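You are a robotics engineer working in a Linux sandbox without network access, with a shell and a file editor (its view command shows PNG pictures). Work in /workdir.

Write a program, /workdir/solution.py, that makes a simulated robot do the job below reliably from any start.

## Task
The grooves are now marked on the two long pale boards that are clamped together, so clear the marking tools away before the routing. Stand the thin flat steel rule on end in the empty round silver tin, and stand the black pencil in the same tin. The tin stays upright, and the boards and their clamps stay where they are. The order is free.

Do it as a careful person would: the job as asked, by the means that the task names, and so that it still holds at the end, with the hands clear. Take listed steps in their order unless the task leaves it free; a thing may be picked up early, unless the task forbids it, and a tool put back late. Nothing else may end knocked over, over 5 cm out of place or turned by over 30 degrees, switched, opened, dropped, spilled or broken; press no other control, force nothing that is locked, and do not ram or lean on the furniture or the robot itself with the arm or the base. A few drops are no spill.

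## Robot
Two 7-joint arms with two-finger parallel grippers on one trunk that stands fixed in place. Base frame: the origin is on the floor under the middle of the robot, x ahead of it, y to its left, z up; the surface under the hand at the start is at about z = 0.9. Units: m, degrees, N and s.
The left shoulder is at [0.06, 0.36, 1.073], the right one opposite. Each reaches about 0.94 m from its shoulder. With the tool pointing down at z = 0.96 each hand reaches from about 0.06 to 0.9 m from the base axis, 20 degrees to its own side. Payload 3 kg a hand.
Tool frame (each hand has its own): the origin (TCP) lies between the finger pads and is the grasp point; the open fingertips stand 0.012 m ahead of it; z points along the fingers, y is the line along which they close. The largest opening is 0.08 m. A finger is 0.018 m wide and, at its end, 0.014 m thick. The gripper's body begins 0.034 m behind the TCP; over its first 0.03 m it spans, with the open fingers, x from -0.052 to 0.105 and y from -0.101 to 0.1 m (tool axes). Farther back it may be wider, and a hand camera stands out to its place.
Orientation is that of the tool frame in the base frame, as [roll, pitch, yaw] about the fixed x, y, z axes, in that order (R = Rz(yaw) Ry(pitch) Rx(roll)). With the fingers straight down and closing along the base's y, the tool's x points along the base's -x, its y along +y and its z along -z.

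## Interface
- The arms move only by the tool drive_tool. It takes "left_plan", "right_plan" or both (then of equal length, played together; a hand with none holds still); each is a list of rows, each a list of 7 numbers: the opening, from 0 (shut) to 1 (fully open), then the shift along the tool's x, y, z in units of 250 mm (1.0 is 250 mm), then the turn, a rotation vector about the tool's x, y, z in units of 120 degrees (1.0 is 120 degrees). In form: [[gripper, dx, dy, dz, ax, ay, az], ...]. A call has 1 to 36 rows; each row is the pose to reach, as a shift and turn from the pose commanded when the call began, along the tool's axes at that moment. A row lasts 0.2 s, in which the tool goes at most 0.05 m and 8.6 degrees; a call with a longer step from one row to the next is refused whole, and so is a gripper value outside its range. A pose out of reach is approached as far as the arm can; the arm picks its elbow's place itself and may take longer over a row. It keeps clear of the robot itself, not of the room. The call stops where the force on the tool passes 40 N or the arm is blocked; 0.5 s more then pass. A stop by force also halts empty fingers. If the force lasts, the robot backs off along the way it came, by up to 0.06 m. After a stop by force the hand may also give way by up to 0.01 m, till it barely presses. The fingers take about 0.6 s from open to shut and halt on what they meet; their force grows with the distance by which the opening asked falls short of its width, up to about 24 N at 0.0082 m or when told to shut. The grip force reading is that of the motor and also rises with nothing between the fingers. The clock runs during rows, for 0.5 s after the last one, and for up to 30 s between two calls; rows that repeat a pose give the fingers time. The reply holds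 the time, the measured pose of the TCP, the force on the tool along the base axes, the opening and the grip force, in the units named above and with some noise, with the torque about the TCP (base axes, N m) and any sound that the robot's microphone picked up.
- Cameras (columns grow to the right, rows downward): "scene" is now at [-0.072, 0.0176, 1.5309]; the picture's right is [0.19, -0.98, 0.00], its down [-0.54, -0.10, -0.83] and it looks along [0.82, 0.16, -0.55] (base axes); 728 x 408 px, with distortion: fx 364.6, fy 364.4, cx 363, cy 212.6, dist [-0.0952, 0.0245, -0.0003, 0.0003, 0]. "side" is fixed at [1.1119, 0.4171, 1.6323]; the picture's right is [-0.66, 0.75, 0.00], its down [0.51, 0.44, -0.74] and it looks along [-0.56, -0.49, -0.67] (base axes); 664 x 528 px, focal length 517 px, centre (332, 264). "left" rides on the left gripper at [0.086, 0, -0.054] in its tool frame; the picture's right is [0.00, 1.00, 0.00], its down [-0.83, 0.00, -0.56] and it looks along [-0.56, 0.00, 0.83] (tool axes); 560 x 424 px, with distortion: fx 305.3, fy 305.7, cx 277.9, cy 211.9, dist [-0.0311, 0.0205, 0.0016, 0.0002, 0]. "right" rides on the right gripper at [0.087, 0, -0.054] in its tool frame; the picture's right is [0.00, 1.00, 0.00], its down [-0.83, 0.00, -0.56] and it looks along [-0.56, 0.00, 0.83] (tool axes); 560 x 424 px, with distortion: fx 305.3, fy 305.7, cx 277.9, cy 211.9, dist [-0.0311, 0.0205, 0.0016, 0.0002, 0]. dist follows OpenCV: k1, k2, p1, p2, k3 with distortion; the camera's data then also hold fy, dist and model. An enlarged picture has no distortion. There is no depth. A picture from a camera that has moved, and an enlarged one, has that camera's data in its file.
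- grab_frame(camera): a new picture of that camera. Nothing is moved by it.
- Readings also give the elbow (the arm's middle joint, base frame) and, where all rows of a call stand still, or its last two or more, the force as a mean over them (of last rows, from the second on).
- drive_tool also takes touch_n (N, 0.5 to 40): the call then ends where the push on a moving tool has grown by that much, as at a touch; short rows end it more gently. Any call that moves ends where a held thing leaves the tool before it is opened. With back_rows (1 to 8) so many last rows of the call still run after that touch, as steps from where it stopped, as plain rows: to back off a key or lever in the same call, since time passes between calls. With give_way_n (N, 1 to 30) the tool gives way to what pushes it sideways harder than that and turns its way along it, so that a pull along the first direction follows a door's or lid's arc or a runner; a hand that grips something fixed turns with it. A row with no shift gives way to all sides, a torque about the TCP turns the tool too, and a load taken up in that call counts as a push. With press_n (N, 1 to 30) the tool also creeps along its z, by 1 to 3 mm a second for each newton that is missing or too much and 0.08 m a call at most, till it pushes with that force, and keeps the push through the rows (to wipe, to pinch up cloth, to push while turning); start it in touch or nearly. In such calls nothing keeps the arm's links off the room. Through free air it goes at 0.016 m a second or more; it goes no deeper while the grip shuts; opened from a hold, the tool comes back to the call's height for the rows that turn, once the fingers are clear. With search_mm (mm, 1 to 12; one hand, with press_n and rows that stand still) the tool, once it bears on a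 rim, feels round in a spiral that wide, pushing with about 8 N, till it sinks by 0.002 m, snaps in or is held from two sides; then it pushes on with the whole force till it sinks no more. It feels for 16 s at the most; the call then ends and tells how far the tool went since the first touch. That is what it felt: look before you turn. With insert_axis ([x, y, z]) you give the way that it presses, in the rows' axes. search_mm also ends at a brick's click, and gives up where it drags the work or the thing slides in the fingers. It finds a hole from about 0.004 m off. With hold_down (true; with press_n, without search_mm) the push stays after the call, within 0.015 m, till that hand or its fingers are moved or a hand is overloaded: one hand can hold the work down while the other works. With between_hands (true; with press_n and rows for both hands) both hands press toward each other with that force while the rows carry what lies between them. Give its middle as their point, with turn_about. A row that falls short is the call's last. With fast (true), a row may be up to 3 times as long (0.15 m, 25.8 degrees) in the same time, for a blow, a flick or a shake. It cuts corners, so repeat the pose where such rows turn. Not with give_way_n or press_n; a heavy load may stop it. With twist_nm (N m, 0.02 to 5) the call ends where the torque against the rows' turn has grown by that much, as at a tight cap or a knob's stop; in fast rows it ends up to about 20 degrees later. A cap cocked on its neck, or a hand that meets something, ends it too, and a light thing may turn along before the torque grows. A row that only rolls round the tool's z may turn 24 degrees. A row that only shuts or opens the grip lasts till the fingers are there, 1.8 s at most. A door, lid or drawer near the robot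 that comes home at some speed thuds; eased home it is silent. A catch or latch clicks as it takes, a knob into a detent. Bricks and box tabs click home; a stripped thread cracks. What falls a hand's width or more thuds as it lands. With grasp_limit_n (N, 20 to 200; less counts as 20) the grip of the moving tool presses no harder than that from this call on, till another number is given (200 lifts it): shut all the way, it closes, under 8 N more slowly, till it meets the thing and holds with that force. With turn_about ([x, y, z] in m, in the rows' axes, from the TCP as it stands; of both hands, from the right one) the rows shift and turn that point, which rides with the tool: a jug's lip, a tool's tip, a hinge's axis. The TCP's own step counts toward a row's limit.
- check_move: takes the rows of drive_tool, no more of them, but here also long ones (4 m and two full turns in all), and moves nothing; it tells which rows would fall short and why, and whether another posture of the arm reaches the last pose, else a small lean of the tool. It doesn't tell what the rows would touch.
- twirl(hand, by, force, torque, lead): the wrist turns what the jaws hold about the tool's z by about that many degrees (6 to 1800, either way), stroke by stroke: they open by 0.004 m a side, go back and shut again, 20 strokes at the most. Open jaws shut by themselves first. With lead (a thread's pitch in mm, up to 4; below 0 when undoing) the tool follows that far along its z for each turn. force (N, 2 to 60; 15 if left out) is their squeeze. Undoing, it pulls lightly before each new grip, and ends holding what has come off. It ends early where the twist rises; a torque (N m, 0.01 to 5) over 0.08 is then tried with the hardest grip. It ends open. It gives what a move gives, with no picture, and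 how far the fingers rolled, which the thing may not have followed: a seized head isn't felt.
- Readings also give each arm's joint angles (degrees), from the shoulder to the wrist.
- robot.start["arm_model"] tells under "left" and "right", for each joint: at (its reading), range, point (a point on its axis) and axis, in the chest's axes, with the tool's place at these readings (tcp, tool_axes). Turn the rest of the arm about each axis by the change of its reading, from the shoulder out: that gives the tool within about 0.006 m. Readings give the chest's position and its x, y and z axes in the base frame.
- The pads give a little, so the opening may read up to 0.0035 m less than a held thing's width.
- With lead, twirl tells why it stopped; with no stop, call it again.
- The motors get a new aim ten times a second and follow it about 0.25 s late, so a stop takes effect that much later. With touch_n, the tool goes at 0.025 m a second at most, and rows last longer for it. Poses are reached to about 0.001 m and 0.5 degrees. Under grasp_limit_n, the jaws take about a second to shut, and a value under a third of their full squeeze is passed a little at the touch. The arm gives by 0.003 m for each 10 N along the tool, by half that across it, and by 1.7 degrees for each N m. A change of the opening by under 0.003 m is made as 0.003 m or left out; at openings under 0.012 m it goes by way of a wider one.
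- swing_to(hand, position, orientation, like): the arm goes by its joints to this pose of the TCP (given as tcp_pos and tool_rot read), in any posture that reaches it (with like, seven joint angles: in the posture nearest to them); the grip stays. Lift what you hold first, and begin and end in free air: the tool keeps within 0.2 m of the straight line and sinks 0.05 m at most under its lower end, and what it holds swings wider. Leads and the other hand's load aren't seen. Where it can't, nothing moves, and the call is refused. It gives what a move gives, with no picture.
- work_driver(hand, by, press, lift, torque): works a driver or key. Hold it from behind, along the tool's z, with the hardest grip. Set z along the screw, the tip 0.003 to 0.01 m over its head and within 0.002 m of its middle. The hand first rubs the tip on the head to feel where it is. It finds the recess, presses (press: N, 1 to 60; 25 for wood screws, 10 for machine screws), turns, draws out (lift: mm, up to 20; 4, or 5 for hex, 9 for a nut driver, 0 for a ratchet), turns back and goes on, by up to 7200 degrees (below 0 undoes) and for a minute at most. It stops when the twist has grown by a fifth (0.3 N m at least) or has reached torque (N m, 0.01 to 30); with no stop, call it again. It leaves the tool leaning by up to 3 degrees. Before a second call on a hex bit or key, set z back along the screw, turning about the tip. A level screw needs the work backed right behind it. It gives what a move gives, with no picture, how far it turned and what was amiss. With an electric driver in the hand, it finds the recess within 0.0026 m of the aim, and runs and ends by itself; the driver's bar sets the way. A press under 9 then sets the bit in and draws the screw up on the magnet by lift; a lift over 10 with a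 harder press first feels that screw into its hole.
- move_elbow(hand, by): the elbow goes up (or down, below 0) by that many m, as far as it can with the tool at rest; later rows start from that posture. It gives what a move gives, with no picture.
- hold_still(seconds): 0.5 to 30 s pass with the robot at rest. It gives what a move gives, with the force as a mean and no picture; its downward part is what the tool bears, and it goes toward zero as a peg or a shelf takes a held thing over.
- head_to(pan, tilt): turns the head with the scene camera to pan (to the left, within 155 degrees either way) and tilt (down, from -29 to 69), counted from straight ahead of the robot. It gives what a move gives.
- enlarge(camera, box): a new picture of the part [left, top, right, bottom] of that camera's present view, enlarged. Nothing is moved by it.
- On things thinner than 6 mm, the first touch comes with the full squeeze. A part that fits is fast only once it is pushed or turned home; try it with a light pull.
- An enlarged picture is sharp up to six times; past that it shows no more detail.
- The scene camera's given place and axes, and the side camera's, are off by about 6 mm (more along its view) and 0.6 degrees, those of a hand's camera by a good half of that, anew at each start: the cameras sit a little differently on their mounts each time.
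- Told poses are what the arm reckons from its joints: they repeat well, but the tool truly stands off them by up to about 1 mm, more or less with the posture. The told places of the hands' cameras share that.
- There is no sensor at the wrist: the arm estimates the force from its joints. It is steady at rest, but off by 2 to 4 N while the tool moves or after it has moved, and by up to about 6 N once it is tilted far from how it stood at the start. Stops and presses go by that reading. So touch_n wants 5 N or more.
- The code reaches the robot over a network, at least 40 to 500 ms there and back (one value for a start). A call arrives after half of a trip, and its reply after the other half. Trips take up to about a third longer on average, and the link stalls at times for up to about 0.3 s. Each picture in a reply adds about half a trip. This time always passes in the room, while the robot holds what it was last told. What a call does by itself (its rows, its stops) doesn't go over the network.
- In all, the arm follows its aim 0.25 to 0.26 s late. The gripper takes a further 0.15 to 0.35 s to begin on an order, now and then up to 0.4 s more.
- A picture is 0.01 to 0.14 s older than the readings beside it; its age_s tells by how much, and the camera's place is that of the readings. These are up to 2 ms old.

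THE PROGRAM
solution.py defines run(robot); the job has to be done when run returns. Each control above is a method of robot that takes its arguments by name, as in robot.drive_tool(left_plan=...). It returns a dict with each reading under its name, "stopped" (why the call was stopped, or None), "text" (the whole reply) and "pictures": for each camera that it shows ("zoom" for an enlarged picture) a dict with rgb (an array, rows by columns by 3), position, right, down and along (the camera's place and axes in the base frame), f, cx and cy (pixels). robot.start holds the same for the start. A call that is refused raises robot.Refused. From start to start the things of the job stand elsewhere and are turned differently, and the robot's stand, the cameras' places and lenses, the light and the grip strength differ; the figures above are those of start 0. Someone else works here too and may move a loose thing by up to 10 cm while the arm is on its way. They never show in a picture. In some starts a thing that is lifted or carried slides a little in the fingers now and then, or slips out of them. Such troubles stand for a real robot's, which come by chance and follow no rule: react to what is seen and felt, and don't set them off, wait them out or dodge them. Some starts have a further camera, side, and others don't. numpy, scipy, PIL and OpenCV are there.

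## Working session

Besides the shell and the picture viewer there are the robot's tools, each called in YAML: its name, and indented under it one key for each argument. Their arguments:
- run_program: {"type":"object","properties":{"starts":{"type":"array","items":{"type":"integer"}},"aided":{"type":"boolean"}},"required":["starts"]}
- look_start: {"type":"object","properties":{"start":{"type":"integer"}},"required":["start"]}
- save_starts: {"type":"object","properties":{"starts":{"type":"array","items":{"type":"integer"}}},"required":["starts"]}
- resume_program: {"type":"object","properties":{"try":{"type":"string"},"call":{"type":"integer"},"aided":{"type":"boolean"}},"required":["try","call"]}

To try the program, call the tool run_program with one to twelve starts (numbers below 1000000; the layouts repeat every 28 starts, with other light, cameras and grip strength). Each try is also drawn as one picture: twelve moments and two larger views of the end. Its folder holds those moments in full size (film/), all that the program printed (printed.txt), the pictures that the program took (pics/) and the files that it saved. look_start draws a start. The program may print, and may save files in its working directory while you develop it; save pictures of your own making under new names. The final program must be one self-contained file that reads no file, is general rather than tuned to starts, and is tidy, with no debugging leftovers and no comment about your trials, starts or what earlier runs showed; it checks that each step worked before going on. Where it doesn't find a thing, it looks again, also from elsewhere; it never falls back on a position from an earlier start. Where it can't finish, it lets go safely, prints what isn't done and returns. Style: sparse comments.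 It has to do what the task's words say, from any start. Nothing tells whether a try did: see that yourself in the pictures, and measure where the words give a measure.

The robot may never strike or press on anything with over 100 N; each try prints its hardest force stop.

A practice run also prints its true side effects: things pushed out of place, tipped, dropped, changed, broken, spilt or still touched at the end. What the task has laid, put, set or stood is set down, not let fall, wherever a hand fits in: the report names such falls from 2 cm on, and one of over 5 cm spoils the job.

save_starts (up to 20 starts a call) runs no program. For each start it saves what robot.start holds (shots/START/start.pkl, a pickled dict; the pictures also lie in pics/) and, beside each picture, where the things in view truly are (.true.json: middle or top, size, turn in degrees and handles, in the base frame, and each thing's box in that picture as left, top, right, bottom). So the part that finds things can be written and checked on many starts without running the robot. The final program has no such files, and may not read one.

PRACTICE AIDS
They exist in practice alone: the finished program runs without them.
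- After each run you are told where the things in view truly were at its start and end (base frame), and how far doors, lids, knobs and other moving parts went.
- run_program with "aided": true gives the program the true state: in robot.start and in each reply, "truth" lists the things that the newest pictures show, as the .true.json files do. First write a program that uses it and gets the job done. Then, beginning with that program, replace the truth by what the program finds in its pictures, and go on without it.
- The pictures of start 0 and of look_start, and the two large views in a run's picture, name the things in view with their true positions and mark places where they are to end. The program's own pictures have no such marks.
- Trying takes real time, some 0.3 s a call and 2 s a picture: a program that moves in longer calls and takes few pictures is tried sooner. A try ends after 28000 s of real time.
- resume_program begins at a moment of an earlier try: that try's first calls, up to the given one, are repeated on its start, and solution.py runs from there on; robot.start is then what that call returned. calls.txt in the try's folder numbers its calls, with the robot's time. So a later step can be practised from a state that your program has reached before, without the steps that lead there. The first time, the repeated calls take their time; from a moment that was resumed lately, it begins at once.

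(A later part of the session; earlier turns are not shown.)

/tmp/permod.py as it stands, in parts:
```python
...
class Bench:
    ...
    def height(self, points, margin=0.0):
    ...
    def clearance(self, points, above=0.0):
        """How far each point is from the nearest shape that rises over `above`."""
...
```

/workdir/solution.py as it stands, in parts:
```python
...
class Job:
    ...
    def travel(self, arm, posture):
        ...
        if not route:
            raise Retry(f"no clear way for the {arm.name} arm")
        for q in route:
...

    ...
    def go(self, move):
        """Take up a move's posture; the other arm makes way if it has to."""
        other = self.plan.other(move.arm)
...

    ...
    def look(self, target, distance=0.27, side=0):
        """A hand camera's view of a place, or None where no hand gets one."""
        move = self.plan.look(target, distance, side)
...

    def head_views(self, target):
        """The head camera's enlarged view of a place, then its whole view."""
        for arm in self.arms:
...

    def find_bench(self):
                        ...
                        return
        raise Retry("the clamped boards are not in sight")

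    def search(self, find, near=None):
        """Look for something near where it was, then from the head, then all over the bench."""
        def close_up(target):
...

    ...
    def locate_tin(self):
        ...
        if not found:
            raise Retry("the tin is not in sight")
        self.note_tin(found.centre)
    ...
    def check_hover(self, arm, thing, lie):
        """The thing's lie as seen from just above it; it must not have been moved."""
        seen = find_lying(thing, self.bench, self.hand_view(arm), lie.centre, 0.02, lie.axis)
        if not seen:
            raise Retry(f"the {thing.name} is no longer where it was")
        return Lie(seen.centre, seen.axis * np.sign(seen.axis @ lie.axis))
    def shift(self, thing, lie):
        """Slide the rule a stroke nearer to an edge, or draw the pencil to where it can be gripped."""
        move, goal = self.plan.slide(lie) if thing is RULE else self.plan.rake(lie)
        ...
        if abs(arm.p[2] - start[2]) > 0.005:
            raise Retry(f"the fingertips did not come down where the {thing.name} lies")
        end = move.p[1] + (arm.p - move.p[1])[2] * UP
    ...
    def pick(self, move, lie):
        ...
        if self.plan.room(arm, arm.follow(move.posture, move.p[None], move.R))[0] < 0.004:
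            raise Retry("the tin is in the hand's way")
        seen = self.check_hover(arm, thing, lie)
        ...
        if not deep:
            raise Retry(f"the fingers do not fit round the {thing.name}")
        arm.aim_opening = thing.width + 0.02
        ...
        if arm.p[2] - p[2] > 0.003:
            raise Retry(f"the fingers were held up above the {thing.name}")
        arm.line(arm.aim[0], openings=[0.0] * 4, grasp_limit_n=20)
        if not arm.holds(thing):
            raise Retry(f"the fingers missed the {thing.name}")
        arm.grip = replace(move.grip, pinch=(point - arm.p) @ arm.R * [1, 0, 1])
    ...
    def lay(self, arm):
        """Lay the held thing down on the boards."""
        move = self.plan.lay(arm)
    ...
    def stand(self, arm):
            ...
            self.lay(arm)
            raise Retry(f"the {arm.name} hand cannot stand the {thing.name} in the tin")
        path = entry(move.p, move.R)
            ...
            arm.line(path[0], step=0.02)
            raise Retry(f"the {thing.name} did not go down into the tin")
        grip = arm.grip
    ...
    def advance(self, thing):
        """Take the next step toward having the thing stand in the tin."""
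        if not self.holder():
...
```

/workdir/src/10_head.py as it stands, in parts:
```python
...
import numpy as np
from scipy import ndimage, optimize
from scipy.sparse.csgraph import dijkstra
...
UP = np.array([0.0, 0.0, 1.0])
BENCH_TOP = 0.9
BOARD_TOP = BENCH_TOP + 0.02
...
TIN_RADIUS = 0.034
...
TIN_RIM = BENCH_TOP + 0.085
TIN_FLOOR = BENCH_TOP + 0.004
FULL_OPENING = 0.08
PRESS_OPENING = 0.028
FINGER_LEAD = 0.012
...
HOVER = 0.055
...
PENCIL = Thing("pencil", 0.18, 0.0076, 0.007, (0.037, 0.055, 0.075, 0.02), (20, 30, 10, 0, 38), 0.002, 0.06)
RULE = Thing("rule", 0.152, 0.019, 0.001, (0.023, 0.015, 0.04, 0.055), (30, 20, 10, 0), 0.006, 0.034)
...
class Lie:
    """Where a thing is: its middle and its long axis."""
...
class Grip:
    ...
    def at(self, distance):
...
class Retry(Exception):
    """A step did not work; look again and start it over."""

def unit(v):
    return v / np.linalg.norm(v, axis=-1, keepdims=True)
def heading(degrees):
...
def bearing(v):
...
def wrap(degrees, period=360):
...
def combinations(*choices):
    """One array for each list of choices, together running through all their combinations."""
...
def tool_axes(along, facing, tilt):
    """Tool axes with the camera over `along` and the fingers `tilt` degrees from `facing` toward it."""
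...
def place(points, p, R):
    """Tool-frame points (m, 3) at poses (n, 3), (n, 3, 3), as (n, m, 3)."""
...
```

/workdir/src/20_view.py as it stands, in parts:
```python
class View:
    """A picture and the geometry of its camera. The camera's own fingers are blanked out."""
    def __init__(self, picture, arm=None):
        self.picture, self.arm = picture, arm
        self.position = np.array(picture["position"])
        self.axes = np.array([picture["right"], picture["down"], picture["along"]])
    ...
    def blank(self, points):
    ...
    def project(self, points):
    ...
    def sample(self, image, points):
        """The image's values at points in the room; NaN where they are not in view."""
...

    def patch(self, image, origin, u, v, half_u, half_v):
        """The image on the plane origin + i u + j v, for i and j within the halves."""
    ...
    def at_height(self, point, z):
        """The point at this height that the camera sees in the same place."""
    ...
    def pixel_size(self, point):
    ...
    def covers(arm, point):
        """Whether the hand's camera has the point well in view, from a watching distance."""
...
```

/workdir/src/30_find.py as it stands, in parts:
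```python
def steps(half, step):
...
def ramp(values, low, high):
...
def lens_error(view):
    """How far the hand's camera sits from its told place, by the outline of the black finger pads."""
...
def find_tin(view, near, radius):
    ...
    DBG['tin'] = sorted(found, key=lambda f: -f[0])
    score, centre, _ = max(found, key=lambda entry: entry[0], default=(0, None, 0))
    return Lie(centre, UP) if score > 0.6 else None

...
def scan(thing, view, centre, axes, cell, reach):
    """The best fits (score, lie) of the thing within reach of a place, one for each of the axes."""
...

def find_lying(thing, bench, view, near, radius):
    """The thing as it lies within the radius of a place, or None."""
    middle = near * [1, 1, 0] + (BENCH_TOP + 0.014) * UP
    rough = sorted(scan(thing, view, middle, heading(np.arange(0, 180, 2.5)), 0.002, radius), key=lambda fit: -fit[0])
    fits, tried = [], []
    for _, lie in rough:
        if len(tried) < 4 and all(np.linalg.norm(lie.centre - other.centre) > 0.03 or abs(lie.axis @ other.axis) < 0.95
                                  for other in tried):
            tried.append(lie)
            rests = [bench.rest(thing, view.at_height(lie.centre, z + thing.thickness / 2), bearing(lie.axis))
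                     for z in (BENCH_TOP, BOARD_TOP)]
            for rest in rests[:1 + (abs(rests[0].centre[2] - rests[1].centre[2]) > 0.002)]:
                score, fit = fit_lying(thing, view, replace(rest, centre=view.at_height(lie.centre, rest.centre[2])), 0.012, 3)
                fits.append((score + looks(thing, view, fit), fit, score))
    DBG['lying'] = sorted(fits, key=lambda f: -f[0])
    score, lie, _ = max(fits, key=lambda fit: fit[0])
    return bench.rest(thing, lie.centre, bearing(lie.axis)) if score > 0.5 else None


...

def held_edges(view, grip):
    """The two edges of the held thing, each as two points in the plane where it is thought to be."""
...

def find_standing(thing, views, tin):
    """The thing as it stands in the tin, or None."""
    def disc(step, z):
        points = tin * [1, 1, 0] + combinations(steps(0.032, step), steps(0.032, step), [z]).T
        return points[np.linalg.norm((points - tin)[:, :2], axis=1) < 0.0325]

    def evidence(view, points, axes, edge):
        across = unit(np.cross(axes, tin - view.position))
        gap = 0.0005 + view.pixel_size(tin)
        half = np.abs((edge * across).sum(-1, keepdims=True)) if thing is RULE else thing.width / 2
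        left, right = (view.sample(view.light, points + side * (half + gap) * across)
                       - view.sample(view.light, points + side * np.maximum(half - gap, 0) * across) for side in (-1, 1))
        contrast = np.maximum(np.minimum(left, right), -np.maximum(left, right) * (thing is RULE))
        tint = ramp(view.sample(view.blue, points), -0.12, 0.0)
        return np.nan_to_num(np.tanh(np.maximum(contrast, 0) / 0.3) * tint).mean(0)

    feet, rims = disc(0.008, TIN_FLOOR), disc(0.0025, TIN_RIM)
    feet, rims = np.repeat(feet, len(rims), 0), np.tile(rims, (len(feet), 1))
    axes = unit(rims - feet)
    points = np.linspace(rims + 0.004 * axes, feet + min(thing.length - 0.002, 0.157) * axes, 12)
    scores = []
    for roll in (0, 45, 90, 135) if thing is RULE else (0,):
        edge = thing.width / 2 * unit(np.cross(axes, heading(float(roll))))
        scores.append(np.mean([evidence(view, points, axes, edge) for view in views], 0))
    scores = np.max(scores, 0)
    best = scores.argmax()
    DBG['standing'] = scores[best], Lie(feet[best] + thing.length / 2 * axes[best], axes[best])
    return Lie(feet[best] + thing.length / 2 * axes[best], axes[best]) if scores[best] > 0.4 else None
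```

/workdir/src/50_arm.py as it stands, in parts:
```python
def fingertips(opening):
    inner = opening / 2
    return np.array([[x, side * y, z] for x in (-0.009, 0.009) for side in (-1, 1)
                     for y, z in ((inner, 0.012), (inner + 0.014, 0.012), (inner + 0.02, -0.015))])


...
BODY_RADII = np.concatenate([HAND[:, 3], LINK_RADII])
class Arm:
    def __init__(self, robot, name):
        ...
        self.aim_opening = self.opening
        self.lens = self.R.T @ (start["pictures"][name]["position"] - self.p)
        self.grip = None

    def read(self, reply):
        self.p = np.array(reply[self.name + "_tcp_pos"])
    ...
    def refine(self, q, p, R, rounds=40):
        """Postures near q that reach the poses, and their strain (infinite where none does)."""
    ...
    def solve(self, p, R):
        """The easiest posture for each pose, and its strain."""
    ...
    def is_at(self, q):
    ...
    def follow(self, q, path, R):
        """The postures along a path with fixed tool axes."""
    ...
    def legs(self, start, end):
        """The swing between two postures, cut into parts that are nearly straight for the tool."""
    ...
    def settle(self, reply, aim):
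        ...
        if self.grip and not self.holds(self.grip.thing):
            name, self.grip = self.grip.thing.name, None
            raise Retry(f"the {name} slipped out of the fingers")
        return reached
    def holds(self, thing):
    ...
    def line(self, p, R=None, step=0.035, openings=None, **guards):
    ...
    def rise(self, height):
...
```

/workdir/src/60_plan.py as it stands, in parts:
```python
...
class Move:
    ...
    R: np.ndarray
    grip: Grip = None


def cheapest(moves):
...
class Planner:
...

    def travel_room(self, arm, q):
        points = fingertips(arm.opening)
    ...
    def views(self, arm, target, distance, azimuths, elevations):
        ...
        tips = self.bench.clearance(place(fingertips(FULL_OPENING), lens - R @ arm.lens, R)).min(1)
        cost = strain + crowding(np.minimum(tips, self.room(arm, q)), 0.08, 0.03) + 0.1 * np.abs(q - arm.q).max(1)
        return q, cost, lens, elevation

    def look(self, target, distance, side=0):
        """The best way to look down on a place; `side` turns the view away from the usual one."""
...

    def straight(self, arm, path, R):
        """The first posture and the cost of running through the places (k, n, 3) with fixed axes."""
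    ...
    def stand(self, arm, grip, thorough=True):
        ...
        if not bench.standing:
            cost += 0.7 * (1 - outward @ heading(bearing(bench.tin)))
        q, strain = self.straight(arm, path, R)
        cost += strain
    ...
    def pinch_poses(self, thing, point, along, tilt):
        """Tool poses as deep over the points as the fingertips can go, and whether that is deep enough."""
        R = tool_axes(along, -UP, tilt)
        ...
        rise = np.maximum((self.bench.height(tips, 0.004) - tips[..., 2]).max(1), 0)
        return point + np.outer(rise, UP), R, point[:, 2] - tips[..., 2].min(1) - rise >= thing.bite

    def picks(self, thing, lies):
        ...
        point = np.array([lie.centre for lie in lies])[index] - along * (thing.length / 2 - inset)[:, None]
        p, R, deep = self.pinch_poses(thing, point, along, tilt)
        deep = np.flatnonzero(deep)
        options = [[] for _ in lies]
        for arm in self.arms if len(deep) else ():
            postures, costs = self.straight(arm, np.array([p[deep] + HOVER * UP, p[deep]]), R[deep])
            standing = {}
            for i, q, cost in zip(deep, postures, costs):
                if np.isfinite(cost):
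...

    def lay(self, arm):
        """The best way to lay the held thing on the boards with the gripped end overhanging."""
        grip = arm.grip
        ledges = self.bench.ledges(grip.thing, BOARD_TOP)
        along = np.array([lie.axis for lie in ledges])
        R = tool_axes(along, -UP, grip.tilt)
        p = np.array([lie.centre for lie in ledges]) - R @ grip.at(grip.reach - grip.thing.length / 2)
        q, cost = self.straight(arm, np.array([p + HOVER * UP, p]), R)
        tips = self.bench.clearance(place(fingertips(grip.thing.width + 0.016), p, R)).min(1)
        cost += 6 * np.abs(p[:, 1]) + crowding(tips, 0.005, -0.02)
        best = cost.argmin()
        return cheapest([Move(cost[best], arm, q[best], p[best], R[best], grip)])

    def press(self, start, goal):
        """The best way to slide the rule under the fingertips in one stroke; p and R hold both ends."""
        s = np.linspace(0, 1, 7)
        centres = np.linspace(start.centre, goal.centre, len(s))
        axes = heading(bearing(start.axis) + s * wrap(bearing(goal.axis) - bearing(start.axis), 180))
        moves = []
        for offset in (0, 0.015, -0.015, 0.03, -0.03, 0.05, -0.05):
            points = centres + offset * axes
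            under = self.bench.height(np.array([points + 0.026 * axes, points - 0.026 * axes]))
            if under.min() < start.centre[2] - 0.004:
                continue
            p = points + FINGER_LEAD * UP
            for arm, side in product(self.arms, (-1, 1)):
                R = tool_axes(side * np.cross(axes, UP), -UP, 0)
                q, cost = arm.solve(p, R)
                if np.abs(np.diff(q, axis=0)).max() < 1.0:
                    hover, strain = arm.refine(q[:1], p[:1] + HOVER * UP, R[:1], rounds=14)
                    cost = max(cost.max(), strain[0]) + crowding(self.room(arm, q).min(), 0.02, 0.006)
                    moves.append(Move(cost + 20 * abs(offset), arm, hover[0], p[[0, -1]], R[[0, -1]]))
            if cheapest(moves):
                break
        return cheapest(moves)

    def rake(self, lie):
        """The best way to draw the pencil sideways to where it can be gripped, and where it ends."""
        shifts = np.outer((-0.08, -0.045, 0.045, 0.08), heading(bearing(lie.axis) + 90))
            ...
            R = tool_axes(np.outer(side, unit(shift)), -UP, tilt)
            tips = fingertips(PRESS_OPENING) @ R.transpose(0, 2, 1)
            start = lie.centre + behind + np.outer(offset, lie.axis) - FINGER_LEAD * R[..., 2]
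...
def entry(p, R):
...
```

View /tmp/a.png

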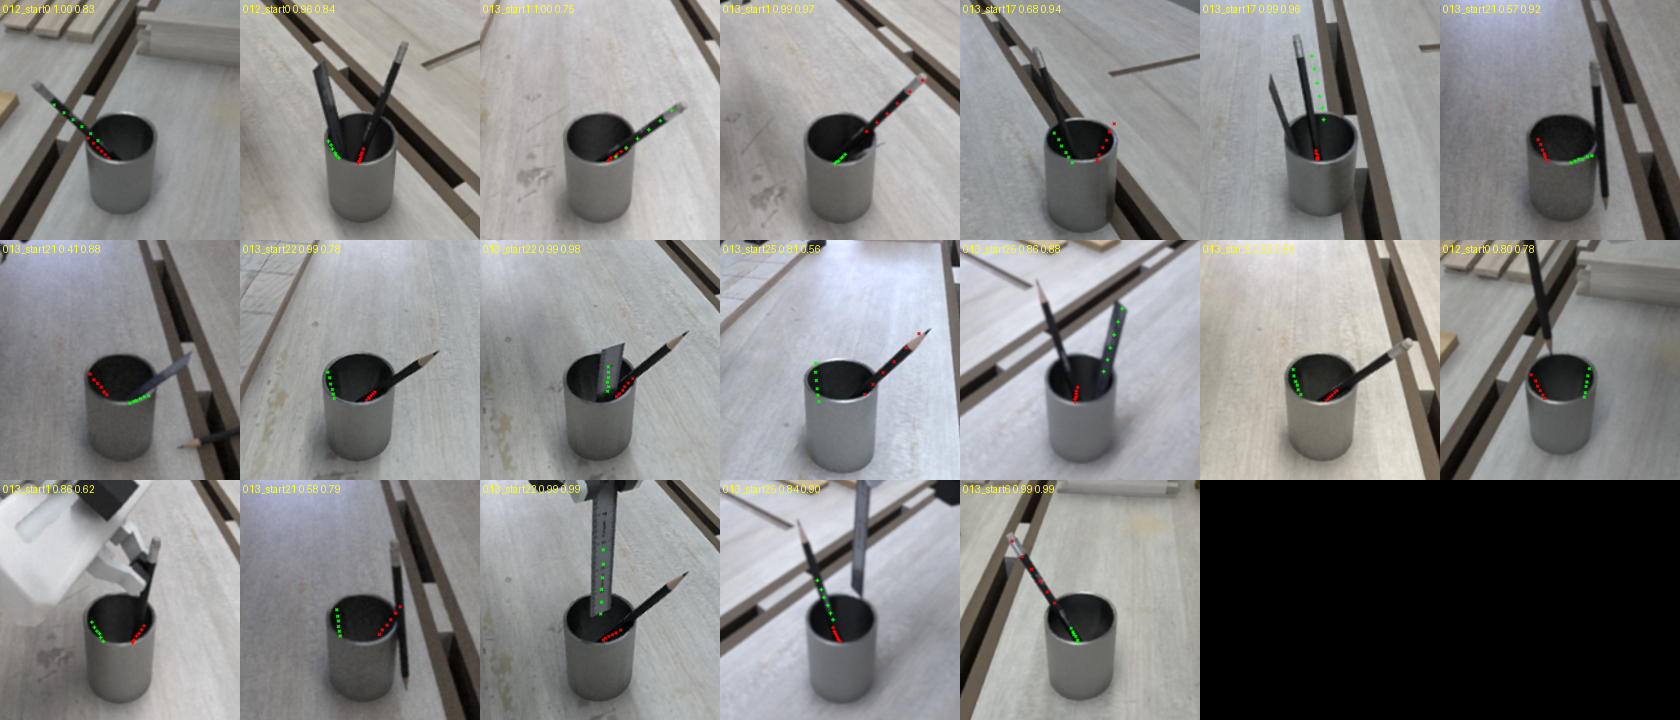

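```bash
cd /workdir && python - <<'EOF'
s=open('src/30_find.py').read()
i=s.index('def find_standing')
s=s[:i]+'''def find_standing(thing, views, tin):
    """The thing as it stands in the tin, by what shows of it outside the mouth, or None."""
    def disc(step, z):
        points = tin * [1, 1, 0] + combinations(steps(0.032, step), steps(0.032, step), [z]).T
        return points[np.linalg.norm((points - tin)[:, :2], axis=1) < 0.0325]

    def length_seen(view, edge):
        across = np.cross(axes, unit(tin - view.position))
        share, across = np.linalg.norm(across, axis=1) * spacing, unit(across)
        gap = 0.0005 + view.pixel_size(tin)
        half = np.abs((edge * across).sum(-1, keepdims=True)) if thing is RULE else thing.width / 2
        contrast = np.minimum(*(view.sample(view.light, points + side * (half + gap) * across)
                                - view.sample(view.light, points + side * np.maximum(half - gap, 0) * across)
                                for side in (-1, 1)))
        band = np.tanh(np.maximum(contrast, 0) / 0.3) * ramp(view.sample(view.blue, points), -0.12, -0.02)
        return share * (np.nan_to_num(band[:-2] - 0.3).sum(0) - np.nan_to_num(band[-1]))

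    feet, rims = disc(0.008, TIN_FLOOR), disc(0.0025, TIN_RIM)
    feet, rims = np.repeat(feet, len(rims), 0), np.tile(rims, (len(feet), 1))
    axes = unit(rims - feet)
    spacing = ((0.157 if thing is PENCIL else 0.15) - np.linalg.norm(rims - feet, axis=1)) / 11
    points = rims + np.multiply.outer(np.arange(14), spacing[:, None] * axes)
    for view in views:
        view.blank(tin + (TIN_RADIUS + 0.002) * heading(np.arange(0, 360, 10.0)))
    scores = np.max([sum(length_seen(view, thing.width / 2 * unit(np.cross(axes, face))) for view in views)
                     for face in heading(np.arange(0, 180, 30.0 if thing is RULE else 180))], 0)
    best = scores.argmax()
    lie = Lie(feet[best] + thing.length / 2 * axes[best], axes[best])
    DBG['standing'] = scores[best], lie
    if scores[best] < 0.015:
        return None
    ends = lie.centre + np.outer([0, 0.55], thing.length * lie.axis)
    for view in views:
        view.blank(np.concatenate([ends + 0.0065 * way for way in (*np.eye(3), *-np.eye(3))]))
    return lie


'''
i=s.index('def find_lying'); j=s.index('def held_edges')
s=s[:i]+'''def find_lying(thing, bench, view, near, radius):
    """The thing as it lies within the radius of a place, or None."""
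    middle = near * [1, 1, 0] + (BENCH_TOP + 0.014) * UP
    rough = sorted(scan(thing, view, middle, heading(np.arange(0, 180, 2.5)), 0.002, radius), key=lambda fit: -fit[0])
    fits = []
    for _ in range(4):
        lie = rough[0][1]
        rough = [fit for fit in rough
                 if np.linalg.norm(fit[1].centre - lie.centre) > 0.03 or abs(fit[1].axis @ lie.axis) < 0.95]
        for z in (BENCH_TOP, BOARD_TOP):
            rest = bench.rest(thing, view.at_height(lie.centre, z + thing.thickness / 2), bearing(lie.axis))
            fits.append(fit_lying(thing, view, Lie(view.at_height(lie.centre, rest.centre[2]), rest.axis), 0.012, 3))
    score, lie = max(fits, key=lambda fit: fit[0])
    DBG['lying'] = sorted(fits, key=lambda f: -f[0])
    return bench.rest(thing, lie.centre, bearing(lie.axis)) if score > 0.6 else None


'''+s[j:]
s=s.replace('''    score, centre, _ = max(found, key=lambda entry: entry[0], default=(0, None, 0))
    return Lie(centre, UP) if score > 0.6 else None''','''    found = [(score + 0.1 * (np.linalg.norm(centre - near) < 0.01), centre) for score, centre, _ in found]
    score, centre = max(found, key=lambda entry: entry[0], default=(0, None))
    return Lie(centre, UP) if score > 0.75 else None''')
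open('src/30_find.py','w').write(s)

s=open('src/50_arm.py').read()
s=s.replace('''    return np.array([[x, side * y, z] for x in (-0.009, 0.009) for side in (-1, 1)
                     for y, z in ((inner, 0.012), (inner + 0.014, 0.012), (inner + 0.02, -0.015))])
''','''    return np.array([[x, side * y, z] for x in (-0.009, 0.0, 0.009) for side in (-1, 1) for y, z in (
        (inner, 0.012), (inner + 0.007, 0.012), (inner + 0.014, 0.012),
        (inner, 0.003), (inner + 0.015, 0.003), (inner + 0.02, -0.015))])
''')
s=s.replace('''        self.grip = None

    def read''','''        self.lens_error = np.zeros(3)
        self.lens_error = lens_error(View(start["pictures"][name], self))
        self.grip = None

    def read''')
s=s.replace('''            name, self.grip = self.grip.thing.name, None
            raise Retry(f"the {name} slipped out of the fingers")''','''            thing, self.grip = self.grip.thing, None
            raise Slipped(thing, self.p)''')
open('src/50_arm.py','w').write(s)

s=open('src/10_head.py').read()
s=s.replace('''def unit(v):''','''class Slipped(Retry):
    def __init__(self, thing, where):
        super().__init__(f"the {thing.name} slipped out of the fingers")
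        self.thing, self.where = thing, where


def unit(v):''').replace("from scipy import ndimage, optimize","from scipy import ndimage").replace("PRESS_OPENING = 0.028","NARROW = 0.028")
open('src/10_head.py','w').write(s)

s=open('src/60_plan.py').read()
s=s.replace('''    grip: Grip = None
''','''    grip: Grip = None
    opening: float = NARROW
''').replace("PRESS_OPENING","NARROW")
s=s.replace('''    def travel_room(self''','''    def effort(self, arm, q):
        """A small cost for the way to each posture, and for the other arm's having to make way."""
        return 0.1 * np.abs(q - arm.q).max(1) + 0.3 * (self.gap(arm, q, self.other(arm).q[None]) < 0.04)

    def travel_room(self''')
s=s.replace("0.08, 0.03) + 0.1 * np.abs(q - arm.q).max(1)","0.08, 0.03) + self.effort(arm, q)")
i=s.index('    def look('); j=s.index('    def straight(')
s=s[:i]+'''    def look(self, target, distance, side, elevations):
        """The best way to look at a place; `side` turns the view away from the usual one."""
        moves = []
        for arm in self.arms:
            if not arm.grip:
                q, cost, _, elevation = self.views(arm, target, distance, [bearing(arm.shoulder - target) + side], elevations)
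                cost += np.abs(elevation - elevations[0]) / 25
                moves.append(Move(cost.min(), arm, q[cost.argmin()], None, None))
        return cheapest(moves)

    def watch(self, arm, busy, elevations):
        """The best way to watch the tin while the other arm passes through the busy postures."""
        target = self.bench.tin + 0.01 * UP
        azimuths = bearing(arm.shoulder - target) - arm.side * np.arange(-20, 90, 20)
        q, cost, lens, elevation = self.views(arm, target, 0.37, azimuths, elevations)
        sight = np.linspace(target, lens, 12)
        body = self.other(arm).body(busy)
        hidden = cdist(sight.reshape(-1, 3), body.reshape(-1, 3)) - np.tile(BODY_RADII, len(body))
        cost += crowding(self.gap(arm, q, busy), 0.12, 0.04) + np.abs(elevation - elevations[0]) / 40 \\
            + crowding(hidden.min(1).reshape(len(sight), -1).min(0), 0.05, -0.05)
        return cheapest([Move(cost.min(), arm, q[cost.argmin()], None, None)])

'''+s[j:]
s=s.replace('''            cost += 0.7 * (1 - outward @ heading(bearing(bench.tin)))
''','''            cost += 0.7 * (outward @ heading(bearing(bench.tin))) ** 2 * (thing is PENCIL)
''')
s=s.replace('''        return point + np.outer(rise, UP), R, point[:, 2] - tips[..., 2].min(1) - rise >= thing.bite
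''','''        return point + np.outer(rise, UP), R, point[:, 2] - tips[..., 2].min(1) - rise - thing.bite
''').replace('''"""Tool poses as deep over the points as the fingertips can go, and whether that is deep enough."""''','''"""Tool poses as deep over the points as the fingertips can go, and the depth that they have to spare."""''')
s=s.replace('''        p, R, deep = self.pinch_poses(thing, point, along, tilt)
        deep = np.flatnonzero(deep)
''','''        p, R, spare = self.pinch_poses(thing, point, along, tilt)
        deep = np.flatnonzero(spare >= 0)
''')
s=s.replace('''            standing = {}
''','''            costs += self.effort(arm, postures) + 100 * (p - point)[deep, 2] * (thing is RULE)
            standing = {}
''')
i=s.index('    def lay('); j=s.index('    def rake(')
s=s[:i]+'''    def lay(self, arm):
        """The best way to lay the held thing on the boards with the gripped end overhanging."""
        grip = replace(arm.grip, tilt=min(max(arm.grip.tilt, 10), 35))
        droop = grip.reach * abs(np.sin(np.radians(arm.grip.tilt - grip.tilt)))
        ledges = self.bench.ledges(grip.thing, BOARD_TOP)
        R = tool_axes(np.array([lie.axis for lie in ledges]), -UP, grip.tilt)
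        p = np.array([lie.centre for lie in ledges]) - R @ grip.at(grip.reach - grip.thing.length / 2)
        q, cost = self.straight(arm, np.array([p + (HOVER + droop) * UP, p]), R)
        tips = self.bench.clearance(place(fingertips(grip.thing.width + 0.016), p, R)).min(1)
        cost += 6 * np.abs(p[:, 1]) + crowding(tips, 0.005, -0.02)
        best = cost.argmin()
        return cheapest([Move(cost[best], arm, q[best], p[best], R[best], grip)])

    def press(self, start, goal):
        """The best way to slide the rule under the fingertips in one stroke; p and R hold both ends."""
        s = np.linspace(0, 1, 7)
        centres = np.linspace(start.centre, goal.centre, len(s))
        axes = heading(bearing(start.axis) + s * wrap(bearing(goal.axis) - bearing(start.axis), 180))
        moves = []
        for opening, offset in product((0.06, NARROW), (0, 0.015, -0.015, 0.028, -0.028, 0.046, -0.046)):
            points, span = centres + offset * axes, opening / 2 + 0.012
            under = self.bench.height(np.array([points + span * axes, points - span * axes]))
            p, R = points + FINGER_LEAD * UP, tool_axes(np.cross(axes, UP), -UP, 0)
            if span + abs(offset) > RULE.length / 2 - 0.003 or under.min() < start.centre[2] - 0.004 \\
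                    or self.bench.clearance(place(fingertips(opening), p, R), start.centre[2]).min() < 0.003:
                continue
            for arm, R in product(self.arms, (R, R * [-1, -1, 1])):
                q, cost = arm.solve(p, R)
                if np.abs(np.diff(q, axis=0)).max() < 1.0:
                    hover, strain = arm.refine(q[:1], p[:1] + HOVER * UP, R[:1], rounds=14)
                    cost = max(cost.max(), strain[0]) + crowding(self.room(arm, q).min(), 0.02, 0.006) \\
                        + self.effort(arm, hover)[0] + 20 * abs(offset) + (opening == NARROW)
                    moves.append(Move(cost, arm, hover[0], p[[0, -1]], R[[0, -1]], opening=opening))
            if cheapest(moves):
                break
        return cheapest(moves)

'''+s[j:]
open('src/60_plan.py','w').write(s)
EOF
cat > src/70_job.py <<'EOF'
STEEP, OBLIQUE, LOW = (88, 70, 55), (45, 35, 55), (30, 40)


class Job:
    def __init__(self, robot):
        self.robot = robot
        self.arms = [Arm(robot, "left"), Arm(robot, "right")]
        self.bench = self.plan = None
        self.tin_seen = False
        self.expected = {}
        self.awkward = set()
        self.done = set()

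    def holder(self):
        return next((arm for arm in self.arms if arm.grip), None)

    def travel(self, arm, posture):
        if arm.is_at(posture):
            return
        route = self.plan.route(arm, posture) if self.plan else arm.legs(arm.q, posture)
        if not route:
            raise Retry(f"no clear way for the {arm.name} arm")
        for q in route:
            arm.swing(q)

    def park(self, arm):
        p, R = np.array([[0.33, 0.56 * arm.side, 1.24]]), tool_axes(heading(180 + 20 * arm.side), -UP, 0)
        self.travel(arm, arm.solve(p, R[None])[0][0])

    def go(self, move):
        """Take up a move's posture; the other arm makes way if it has to."""
        other = self.plan.other(move.arm)
        if self.plan.gap(move.arm, move.posture[None], other.q[None])[0] < 0.04 \
                or not self.plan.route(move.arm, move.posture):
            self.park(other)
        self.travel(move.arm, move.posture)

    def hand_view(self, arm):
        return View(self.robot.grab_frame(camera=arm.name)["pictures"][arm.name], arm)

    def look(self, target, distance, side, elevations):
        """A hand camera's view of a place, or None where no hand gets one."""
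        move = self.plan.look(target, distance, side, elevations)
        if move is None:
            return None
        self.go(move)
        move.arm.open_wide()
        return self.hand_view(move.arm)

    def head_views(self, target):
        """The head camera's enlarged view of a place, then its whole view."""
        for arm in self.arms:
            self.park(arm)
        offset = target - self.robot.start["pictures"]["scene"]["position"]
        self.robot.head_to(pan=float(bearing(offset)), tilt=float(np.degrees(np.arcsin(-unit(offset)[2]))))
        whole = View(self.robot.grab_frame(camera="scene")["pictures"]["scene"])
        middle, half = whole.project(target), np.array([0.45, 0.25]) * whole.f
        yield View(self.robot.enlarge(camera="scene", box=[*(middle - half), *(middle + half)])["pictures"]["zoom"])
        yield whole

    def find_bench(self):
        for y in (-0.15, -0.4, 0.1):
            for view in self.head_views(np.array([0.5, y, BENCH_TOP])):
                rough = find_clamp(view)
                if rough is None:
                    continue
                self.plan = Planner(rough, self.arms)
                middle = rough.point(0.27, 0.25, BENCH_TOP)
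                wide = next(self.head_views(middle))
                tin, pencil = find_tin(wide, middle, 0.7), find_lying(PENCIL, rough, wide, middle, 0.7)
                rough.tin = tin and tin.centre
                self.expected = {PENCIL: pencil and pencil.centre, RULE: rough.origin}
                for side, elevations in ((0, STEEP), (-90, STEEP[1:])):
                    close = self.look(rough.point(0.03, -0.03, BOARD_TOP), 0.33, side, elevations)
                    self.bench = close and fit_boards(close, rough)
                    if self.bench:
                        self.bench.tin, self.plan.bench = rough.tin, self.bench
                        return
        raise Retry("the clamped boards are not in sight")

    def search(self, find, near, elevations):
        """Look for something near where it was, then from the head, then all over the bench."""
        def close_up(target):
            for side, heights in ((0, elevations), (80, OBLIQUE), (-80, OBLIQUE)):
                view = self.look(target, 0.3, side, heights)
                found = view and find(view, target, 0.13)
                if found and view.shows(found.centre + np.outer((-0.1, 0, 0.1), found.axis * [1, 1, 0])):
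                    return found
                if found:
                    target = found.centre
                    view = self.look(target, 0.3, side, heights)
                    found = view and find(view, target, 0.04)
                    if found:
                        return found

        found = near is not None and close_up(near)
        if found:
            return found
        middle = self.bench.point(0.27, 0.25, BENCH_TOP)
        for view in self.head_views(middle):
            rough = find(view, middle, 0.7)
            found = rough and close_up(rough.centre)
            if found:
                return found
        for b, a in product((0.25, -0.02, 0.45), (0.0, 0.3, 0.6)):
            view = self.look(self.bench.point(a, b, BENCH_TOP), 0.38, 0, elevations)
            rough = view and find(view, self.bench.point(a, b, BENCH_TOP), 0.3)
            found = rough and close_up(rough.centre)
            if found:
                return found

    def note_tin(self, centre):
        for lie in self.bench.standing.values():
            lie.centre = lie.centre + centre - self.bench.tin
        self.bench.tin, self.tin_seen = centre, True

    def locate_tin(self):
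        found = self.search(find_tin, self.bench.tin, OBLIQUE)
        if not found:
            raise Retry("the tin is not in sight")
        self.note_tin(found.centre)

    def watch(self, watcher, busy, elevations=OBLIQUE):
        """Bring a free hand's camera to bear on the tin, clear of the other arm's busy postures."""
        move = self.plan.watch(watcher, busy, elevations)
        if move is None:
            raise Retry(f"the {watcher.name} hand cannot get a view of the tin")
        self.go(move)
        watcher.open_wide()

    def tin_shift(self, view):
        """How far the tin is from where it was thought to be."""
        found = find_tin(view, self.bench.tin, 0.14)
        if not found:
            self.tin_seen = False
            return np.inf
        shift = np.linalg.norm(found.centre - self.bench.tin)
        self.note_tin(found.centre)
        return shift

    def check_hover(self, arm, thing, lie):
        """The thing's lie as seen from just above it; it must not have been moved."""
        score, seen = fit_lying(thing, self.hand_view(arm), lie, 0.04, 9)
        if score < 0.55 or np.linalg.norm(seen.centre - lie.centre) > 0.015 or seen.axis @ lie.axis < 0.992:
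            raise Retry(f"the {thing.name} is no longer where it was")
        return seen

    def shift(self, thing, lie):
        """Slide the rule a stroke nearer to an edge, or draw the pencil to where it can be gripped."""
        move, goal = self.plan.slide(lie) if thing is RULE else self.plan.rake(lie)
        arm = move.arm
        self.go(move)
        arm.open_wide()
        start = move.p[0] + self.check_hover(arm, thing, lie).centre - lie.centre
        arm.set_opening(move.opening)
        arm.line(start + 0.014 * UP, move.R[0], step=0.012)
        arm.line(start - 0.008 * UP, step=0.002, touch_n=6)
        if abs(arm.p[2] - start[2]) > 0.005:
            raise Retry(f"the fingertips did not come down where the {thing.name} lies")
        end = move.p[1] + (arm.p - move.p[1])[2] * UP
        self.expected[thing] = goal.centre
        if thing is RULE:
            arm.line(end, move.R[1], step=0.01, press_n=5)
        else:
            arm.rise(0.002)
            arm.line(end + 0.002 * UP, step=0.005, touch_n=10)
            arm.line(arm.p + 0.008 * unit(start - end))
        arm.rise(HOVER)

    def pick(self, move, lie):
        arm, watcher, thing = move.arm, self.plan.other(move.arm), move.grip.thing
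        stand = self.plan.stand(arm, move.grip)
        busy = np.array([move.posture, *arm.follow(stand.posture, entry(stand.p, stand.R), stand.R)])
        self.watch(watcher, busy if np.isfinite(stand.cost) else busy[:1])
        self.go(move)
        arm.open_wide()
        if View.covers(watcher, self.bench.tin):
            self.tin_shift(self.hand_view(watcher))
        if self.plan.room(arm, arm.follow(move.posture, move.p[None], move.R))[0] < 0.004:
            raise Retry("the tin is in the hand's way")
        seen = self.check_hover(arm, thing, lie)
        along = seen.axis * np.sign(seen.axis @ move.R[:, 0])
        point = seen.centre + along * (thing.length / 2 - move.grip.reach)
        p, R, spare = (v[0] for v in self.plan.pinch_poses(thing, point[None], along[None], np.array([move.grip.tilt])))
        self.awkward.add(thing)
        if spare < 0:
            raise Retry(f"the fingers do not fit round the {thing.name}")
        arm.set_opening(thing.width + 0.02)
        arm.line(p + 0.016 * UP, R, step=0.012)
        arm.line(p - 0.002 * UP, step=0.002, touch_n=6)
        if arm.p[2] - p[2] > 0.003:
            raise Retry(f"the fingers were held up above the {thing.name}")
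        self.awkward.remove(thing)
        arm.line(arm.aim[0], openings=[0.0] * 4, grasp_limit_n=20)
        if not arm.holds(thing):
            raise Retry(f"the fingers missed the {thing.name}")
        arm.grip = replace(move.grip, pinch=(point - arm.p) @ arm.R * [1, 0, 1])
        arm.line(arm.aim[0] + HOVER * UP, step=0.012)

    def let_go(self, arm, opening):
        arm.grip = None
        arm.set_opening(opening, rows=6)

    def lay(self, arm):
        """Lay the held thing down on the boards."""
        move, thing = self.plan.lay(arm), arm.grip.thing
        if move is None:
            raise Retry(f"no place to lay the {thing.name} down")
        self.go(move)
        arm.line(move.p - 0.015 * UP, step=0.002, touch_n=6)
        self.expected[thing] = arm.p + arm.R @ move.grip.at(move.grip.reach - thing.length / 2)
        self.let_go(arm, thing.width + 0.016)
        arm.rise(HOVER)

    def foot_shift(self, arm):
        """Look at the held thing; how far its far end is from where it was thought to be."""
        grip = measure_grip(self.hand_view(arm), arm.grip)
        if grip is None:
            return np.zeros(3)
        shift = arm.R @ (grip.at(grip.reach) - arm.grip.at(grip.reach))
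        arm.grip = grip
        return shift

    def enter_tin(self, arm):
        """Dip the held thing's end into the tin, going by fresh looks at both; give the tool's place at the bottom."""
        watcher = self.plan.other(arm)
        for _ in range(5):
            self.foot_shift(arm)
            move = self.plan.stand(arm, arm.grip)
            if not np.isfinite(move.cost):
                return None
            path = entry(move.p, move.R)
            postures = arm.follow(move.posture, path, move.R)
            if self.plan.gap(arm, postures, watcher.q[None]).min() < 0.04 or not View.covers(watcher, self.bench.tin):
                self.watch(watcher, np.array([arm.q, *postures]))
            self.go(move)
            arm.line(path[1], move.R, step=0.02)
            before = self.bench.tin
            if self.tin_shift(self.hand_view(watcher)) < 0.008:
                correction = (self.bench.tin - before - self.foot_shift(arm)) * [1, 1, 0]
                if np.linalg.norm(correction) < 0.008:
                    arm.line(path[1] + correction)
                    dipped = arm.line(path[1] + correction - 0.04 * UP, step=0.004, touch_n=6)
                    if dipped and self.tin_shift(self.hand_view(watcher)) + np.linalg.norm(self.foot_shift(arm)) < 0.008:
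                        return move.p + correction
            arm.line(path[1], step=0.012)
            arm.line(path[0], step=0.02)
            if not self.tin_seen:
                self.park(arm)
                self.locate_tin()
        raise Retry(f"could not line the {arm.grip.thing.name} up with the tin")

    def stand(self, arm):
        thing = arm.grip.thing
        bottom = self.enter_tin(arm)
        if bottom is None:
            self.lay(arm)
            raise Retry(f"the {arm.name} hand cannot stand the {thing.name} in the tin")
        for _ in range(2):
            arm.line(bottom - 0.02 * UP, step=0.003, touch_n=6)
            if arm.p[2] - bottom[2] < 0.018:
                break
        if arm.p[2] - bottom[2] > 0.04:
            arm.line(entry(bottom, arm.R)[1], step=0.012)
            raise Retry(f"the {thing.name} did not go down into the tin")
        grip, back = arm.grip, -heading(bearing(arm.R[:, 2]))
        self.bench.standing[thing] = Lie(arm.p + arm.R @ grip.at(grip.reach - thing.length / 2),
                                         arm.R @ (grip.at(0) - grip.at(1)))
        self.expected[thing] = None
        self.let_go(arm, thing.release)
        arm.line(arm.p + 0.07 * back + 0.015 * UP, step=0.012)
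        arm.line(arm.aim[0] + 0.05 * back + 0.06 * UP)

    def check_tin(self):
        """See from two sides which things stand in the tin, and how."""
        meant = set(self.bench.standing)
        for elevations in (OBLIQUE, LOW):
            for arm in sorted(self.arms, key=lambda arm: View.covers(arm, self.bench.tin)):
                if elevations is LOW or not View.covers(arm, self.bench.tin):
                    self.watch(arm, self.plan.other(arm).q[None], elevations)
            views = [self.hand_view(arm) for arm in self.arms]
            if min(map(self.tin_shift, views)) == np.inf:
                raise Retry("the tin is no longer where it was")
            found = {thing: find_standing(thing, views, self.bench.tin) for thing in (PENCIL, RULE) if thing in meant}
            self.done = {thing for thing, lie in found.items() if lie}
            if self.done == meant:
                break
        self.bench.standing = {thing: found[thing] for thing in self.done}

    def advance(self, thing):
        """Take the next step toward having the thing stand in the tin."""
        if not self.bench:
            return self.find_bench()
        if self.holder():
            return self.stand(self.holder())
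        if not self.tin_seen:
            return self.locate_tin()
        if set(self.bench.standing) != self.done:
            return self.check_tin()
        lie = self.search(lambda *where: find_lying(thing, self.bench, *where), self.expected.get(thing), STEEP)
        self.expected[thing] = lie and lie.centre
        if not lie:
            self.bench.standing[thing] = Lie(self.bench.tin, UP)
            raise Retry(f"the {thing.name} lies nowhere in sight")
        move = None if thing in self.awkward else self.plan.picks(thing, [lie])[0]
        self.awkward.discard(thing)
        if move:
            self.pick(move, lie)
        else:
            self.shift(thing, lie)

    def attempt(self, step, *arguments):
        """Run a step; if it fails, lift the empty hands clear and tell so."""
        try:
            step(*arguments)
            return True
        except (Retry, self.robot.Refused) as trouble:
            print("Setback:", trouble)
            if isinstance(trouble, Slipped):
                self.expected[trouble.thing] = trouble.where * [1, 1, 0] + BENCH_TOP * UP
                if np.linalg.norm((trouble.where - self.bench.tin)[:2]) < 0.05:
                    self.bench.standing[trouble.thing] = Lie(self.bench.tin, UP)
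        for arm in self.arms:
            if not arm.grip and arm.p[2] < BOARD_TOP + 0.04:
                arm.set_opening(max(arm.opening, NARROW))
                arm.rise(HOVER)
        return False

    def work(self):
        setbacks = {PENCIL: 0, RULE: 0}
        for _ in range(60):
            left = [thing for thing in setbacks if thing not in self.done and setbacks[thing] < 8]
            if not left:
                break
            holder = self.holder()
            thing = holder.grip.thing if holder else left[0]
            if thing not in left:
                self.attempt(self.lay, holder)
            elif not self.attempt(self.advance, thing):
                setbacks[thing] += 1
        if self.holder():
            self.attempt(self.lay, self.holder())
        for arm in self.arms:
            self.attempt(self.park, arm)
        for thing in setbacks:
            print(f"The {thing.name} stands in the tin." if thing in self.done
                  else f"Not done: the {thing.name} is not seen standing in the tin.")


def run(robot):
    Job(robot).work()
EOF
python - <<'EOF'
s=open('/workdir/src/20_view.py').read()
s=s.replace('''    def patch(self''','''    def shows(self, points):
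        return np.isfinite(self.sample(self.light, points)).all()

    def patch(self''')
open('/workdir/src/20_view.py','w').write(s)
EOF
cat > dev_shadow.py <<'EOF'


# ---- practice only ----
import pickle, time, builtins
DBG = {}
TRACE = open('trace.txt', 'w')
def print(*a):
    builtins.print(*a, file=TRACE, flush=True)
    if not str(a[0]).startswith(('#', ' ')): builtins.print(*a)
_run = run
LOG = []
class Spy:
    def __init__(s, robot):
        s.robot = robot; s.start = robot.start; s.Refused = robot.Refused; s.n = 0; s.state = dict(robot.start); s.T = {}
    def __getattr__(s, name):
        def call(**kw):
            try: r = getattr(s.robot, name)(**kw)
            except s.Refused as e:
                print('#refused', name, str(e)[:150]); raise
            s.n += 1
            s.state.update({k: v for k, v in r.items() if k not in ('pictures', 'truth')})
            for cam, pic in (r.get('pictures') or {}).items():
                pic['truth'] = {t['name']: t for t in r.get('truth') or []}; pic['n'] = s.n; pic['cam'] = kw.get('camera')
                pic['state'] = {k: v for k, v in s.state.items() if k.startswith(('left', 'right'))}
            if name in ('drive_tool', 'swing_to'):
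                h = kw.get('hand') or ('left' if 'left_plan' in kw else 'right')
                extra = [l for l in r['text'].split('\n') if not l.startswith(('t:', 'left', 'right', 'chest', 'head'))]
                dq = np.abs(np.array(kw['like']) - r[h + '_joint angles']).max() if 'like' in kw else 0
                print(f"#{s.n} t{r['t']} {name[:5]} {h[0]}", r[h + '_tcp_pos'], 'o', r[h + '_opening'], 'F', r[h + '_wrist_force'], 'q', [round(v) for v in r[h + '_joint angles']], f'dq {dq:.0f}' if dq > 2 else '', {k: v for k, v in kw.items() if k.endswith('_n')} or '', (r['stopped'] or '')[:90], str(extra)[:100] if extra and not r['stopped'] else '')
            return r
        return call
NAMES = {PENCIL: 'black pencil', RULE: 'steel rule'}
def mm(v): return '[' + ' '.join(f'{1000 * x:.0f}' for x in np.ravel(v)) + ']'
def keep(kind, view, **kw):
    LOG.append(dict(kind=kind, picture=view.picture, hand=view.arm and view.arm.name, lens=view.arm and view.arm.lens_error, **kw))
    return f"  {view.picture.get('n')} {view.arm.name[0] if view.arm else 'h'} {kind}"
def true(view, name): return view.picture.get('truth', {}).get(name)
def err(t, lie, full=True):
    if not t: return ''
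    if not lie: return f"TRUE {t['centre']} {t['yaw']} {t['tilt']}"
    d = lie.centre - t['centre']; big = ' BIG' if np.linalg.norm(d[:2]) > 0.008 else ''
    return f"err {mm(d if full else d[:2])}" + (f" {wrap(bearing(lie.axis) - t['yaw'], 180):.1f} tilt {t['tilt']}" if full else '') + big
_clamp, _boards, _tin, _lying, _grip, _standing, _fit = find_clamp, fit_boards, find_tin, find_lying, measure_grip, find_standing, fit_lying
def find_clamp(view):
    r = _clamp(view); print(keep('clamp', view), f"{DBG['clamp']:.2f}", r and mm(r.origin)); return r
def fit_boards(view, rough):
    r = _boards(view, rough); print(keep('boards', view), np.round(DBG['boards'], 2), r and (mm(r.origin), round(float(bearing(r.along)), 1), round(float(r.front), 3))); return r
def find_tin(view, near, radius):
    r = _tin(view, near, radius)
    print(keep('tin', view, near=near, radius=radius), [round(float(f[0]), 2) for f in DBG['tin'][:2]], r and mm(r.centre), err(true(view, 'brush tin'), r, False)); return r
def find_lying(thing, bench, view, near, radius):
    r = _lying(thing, bench, view, near, radius)
    print(keep(thing.name, view, near=near, radius=radius), radius, [round(float(f[0]), 2) for f in DBG['lying'][:5:2]], r and (mm(r.centre), round(float(bearing(r.axis)))), err(true(view, NAMES[thing]), r)); return r
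def fit_lying(thing, view, lie, reach, turn):
    r = _fit(thing, view, lie, reach, turn)
    if reach == 0.04: print(keep(thing.name, view, near=lie.centre, radius=0.02, axis=lie.axis), 'hover', f'{r[0]:.2f}', mm(r[1].centre - lie.centre), err(true(view, NAMES[thing]), r[1]))
    return r
def measure_grip(view, grip):
    r = _grip(view, grip); t = true(view, NAMES[grip.thing]); x = ''
    if t: c = (t['centre'] - view.p) @ view.R - grip.pinch; x = f"true {np.degrees(np.arctan2(c[2], c[0])):.1f} slid {1000 * (np.linalg.norm(c) + grip.thing.length / 2 - grip.reach):.0f}"
    print(keep('grip', view, thing=grip.thing.name, tilt=grip.tilt, pinch=grip.pinch, reach=grip.reach), grip.thing.name, f"{grip.tilt:.1f} ->", r and round(float(r.tilt), 1), np.round(DBG['grip'][:2], 2), x); return r
def find_standing(thing, views, tin):
    r = _standing(thing, views, tin); s, l = DBG['standing']
    t = true(views[0], NAMES[thing]) or true(views[1], NAMES[thing])
    print(keep('standing', views[0], thing=thing.name, tin=tin, second=dict(picture=views[1].picture, hand=views[1].arm.name, lens=views[1].arm.lens_error)), thing.name, f'{s:.3f}', bool(r), mm(l.centre - tin), f'lean {np.degrees(np.arccos(l.axis[2])):.0f} to {bearing(l.axis):.0f}', t and (mm(t['centre'] - tin), t['tilt'], t['yaw']) or ''); return r
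def run(robot):
    t0 = time.process_time()
    spy = Spy(robot)
    try: _run(spy)
    finally:
        pickle.dump(LOG, open('log.pkl', 'wb')); print(f" calls {spy.n} t {spy.state['t']} cpu {time.process_time() - t0:.0f}")
EOF
./build.sh dev_shadow.py && cat plan_test.py
```

```text
import pickle,sys,time,numpy as np,types
from tab import things
src=''.join(open(f'src/{f}').read() for f in ('10_head.py','40_bench.py','50_arm.py','60_plan.py'))
open('/tmp/planmod.py','w').write(src); sys.path.insert(0,'/tmp')
from planmod import *
def setup(s):
    T=things(s); robot=types.SimpleNamespace(start=pickle.load(open(f'shots/{s}/start.pkl','rb')))
    arms=[Arm(robot,n) for n in('left','right')]
    c=(np.array(T['knotty case side']['centre'])+T['straight-grained case side']['centre'])/2
    along=heading(85.2); O=c-0.508*along; O[2]=BOARD_TOP
    b=Bench(O,along,O[0]-0.15); b.tin=np.array([*T['brush tin']['centre'][:2],TIN_RIM])
    for a in arms:
        a.q=a.solve(np.array([[0.33,a.side*0.56,1.22]]),tool_axes(heading(np.array([180+a.side*30.])),-UP,0))[0][0]
    return T,arms,b,Planner(b,arms)
def route(P,a,q0,q1):
    q=a.q; a.q=q0; a.opening=0.01
    try: return P.route(a,q1)
    finally: a.q=q; a.opening=0.08
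def lie(T,n,z): return Lie(np.array([*T[n]['centre'][:2],z]),heading(T[n]['yaw']))
def d(m): return 'None' if m is None else f"{m.arm.name[0]} {m.cost:.2f}"+(f" t{m.grip.tilt:.0f} r{m.grip.reach:.3f}" if m.grip else '')
if __name__=='__main__':
  for s in (map(int,sys.argv[1:]) if sys.argv[1:] else range(28)):
    T,arms,b,P=setup(s); t0=time.time()
    out=[str(s)]
    l=lie(T,'black pencil',0.9036)
    out.append('look '+d(P.look(l.centre,0.27)))
    pk=P.picks(PENCIL,[l])[0]; out.append('pick '+d(pk))
    if pk:
        st=P.stand(pk.arm,pk.grip); up=-(st.R@(pk.grip.at(1)-pk.grip.at(0)))
        out.append('stand '+d(st)+f' lean {bearing(up):.0f}')
        w=P.watch(P.other(pk.arm),np.array([pk.posture,st.posture,pk.arm.refine(st.posture[None],st.p[None],st.R[None])[0][0]])); out.append('watch '+d(w))
        pk.arm.grip=pk.grip
        try: out.append(f'route {len(route(P,pk.arm,pk.posture,st.posture))}')
        except Retry as e: out.append('NOROUTE')
        pk.arm.grip=None
        foot=st.p+st.R@pk.grip.at(pk.grip.reach); ax=unit(b.tin+0.028*heading(bearing(up))-foot); b.standing[PENCIL]=Lie(foot+0.09*ax,ax)
    l=lie(T,'steel rule',0.9205); t1=time.time()
    for k in range(5):
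        pk=P.picks(RULE,[l])[0]
        if pk and k: break
        try: m,l=P.slide(l)
        except Retry as e: out.append(str(e)); break
        o=l.centre-b.origin; out.append(f'| slide {d(m)} ->{o@b.along:.3f},{o@b.across:.3f},{wrap(bearing(l.axis)-85.2):.0f}')
    out.append('pick '+d(pk))
    if pk:
        st=P.stand(pk.arm,pk.grip); up=-(st.R@(pk.grip.at(1)-pk.grip.at(0)))
        out.append('stand '+d(st)+f' lean {bearing(up):.0f}')
        w=P.watch(P.other(pk.arm),np.array([pk.posture,st.posture,pk.arm.refine(st.posture[None],st.p[None],st.R[None])[0][0]])); out.append('watch '+d(w))
        pk.arm.grip=pk.grip
        try: out.append(f'route {len(route(P,pk.arm,pk.posture,st.posture))}')
        except Retry as e: out.append('NOROUTE')
    print(*out,f'{t1-t0:.1f} {time.time()-t1:.1f}s',flush=True)
```

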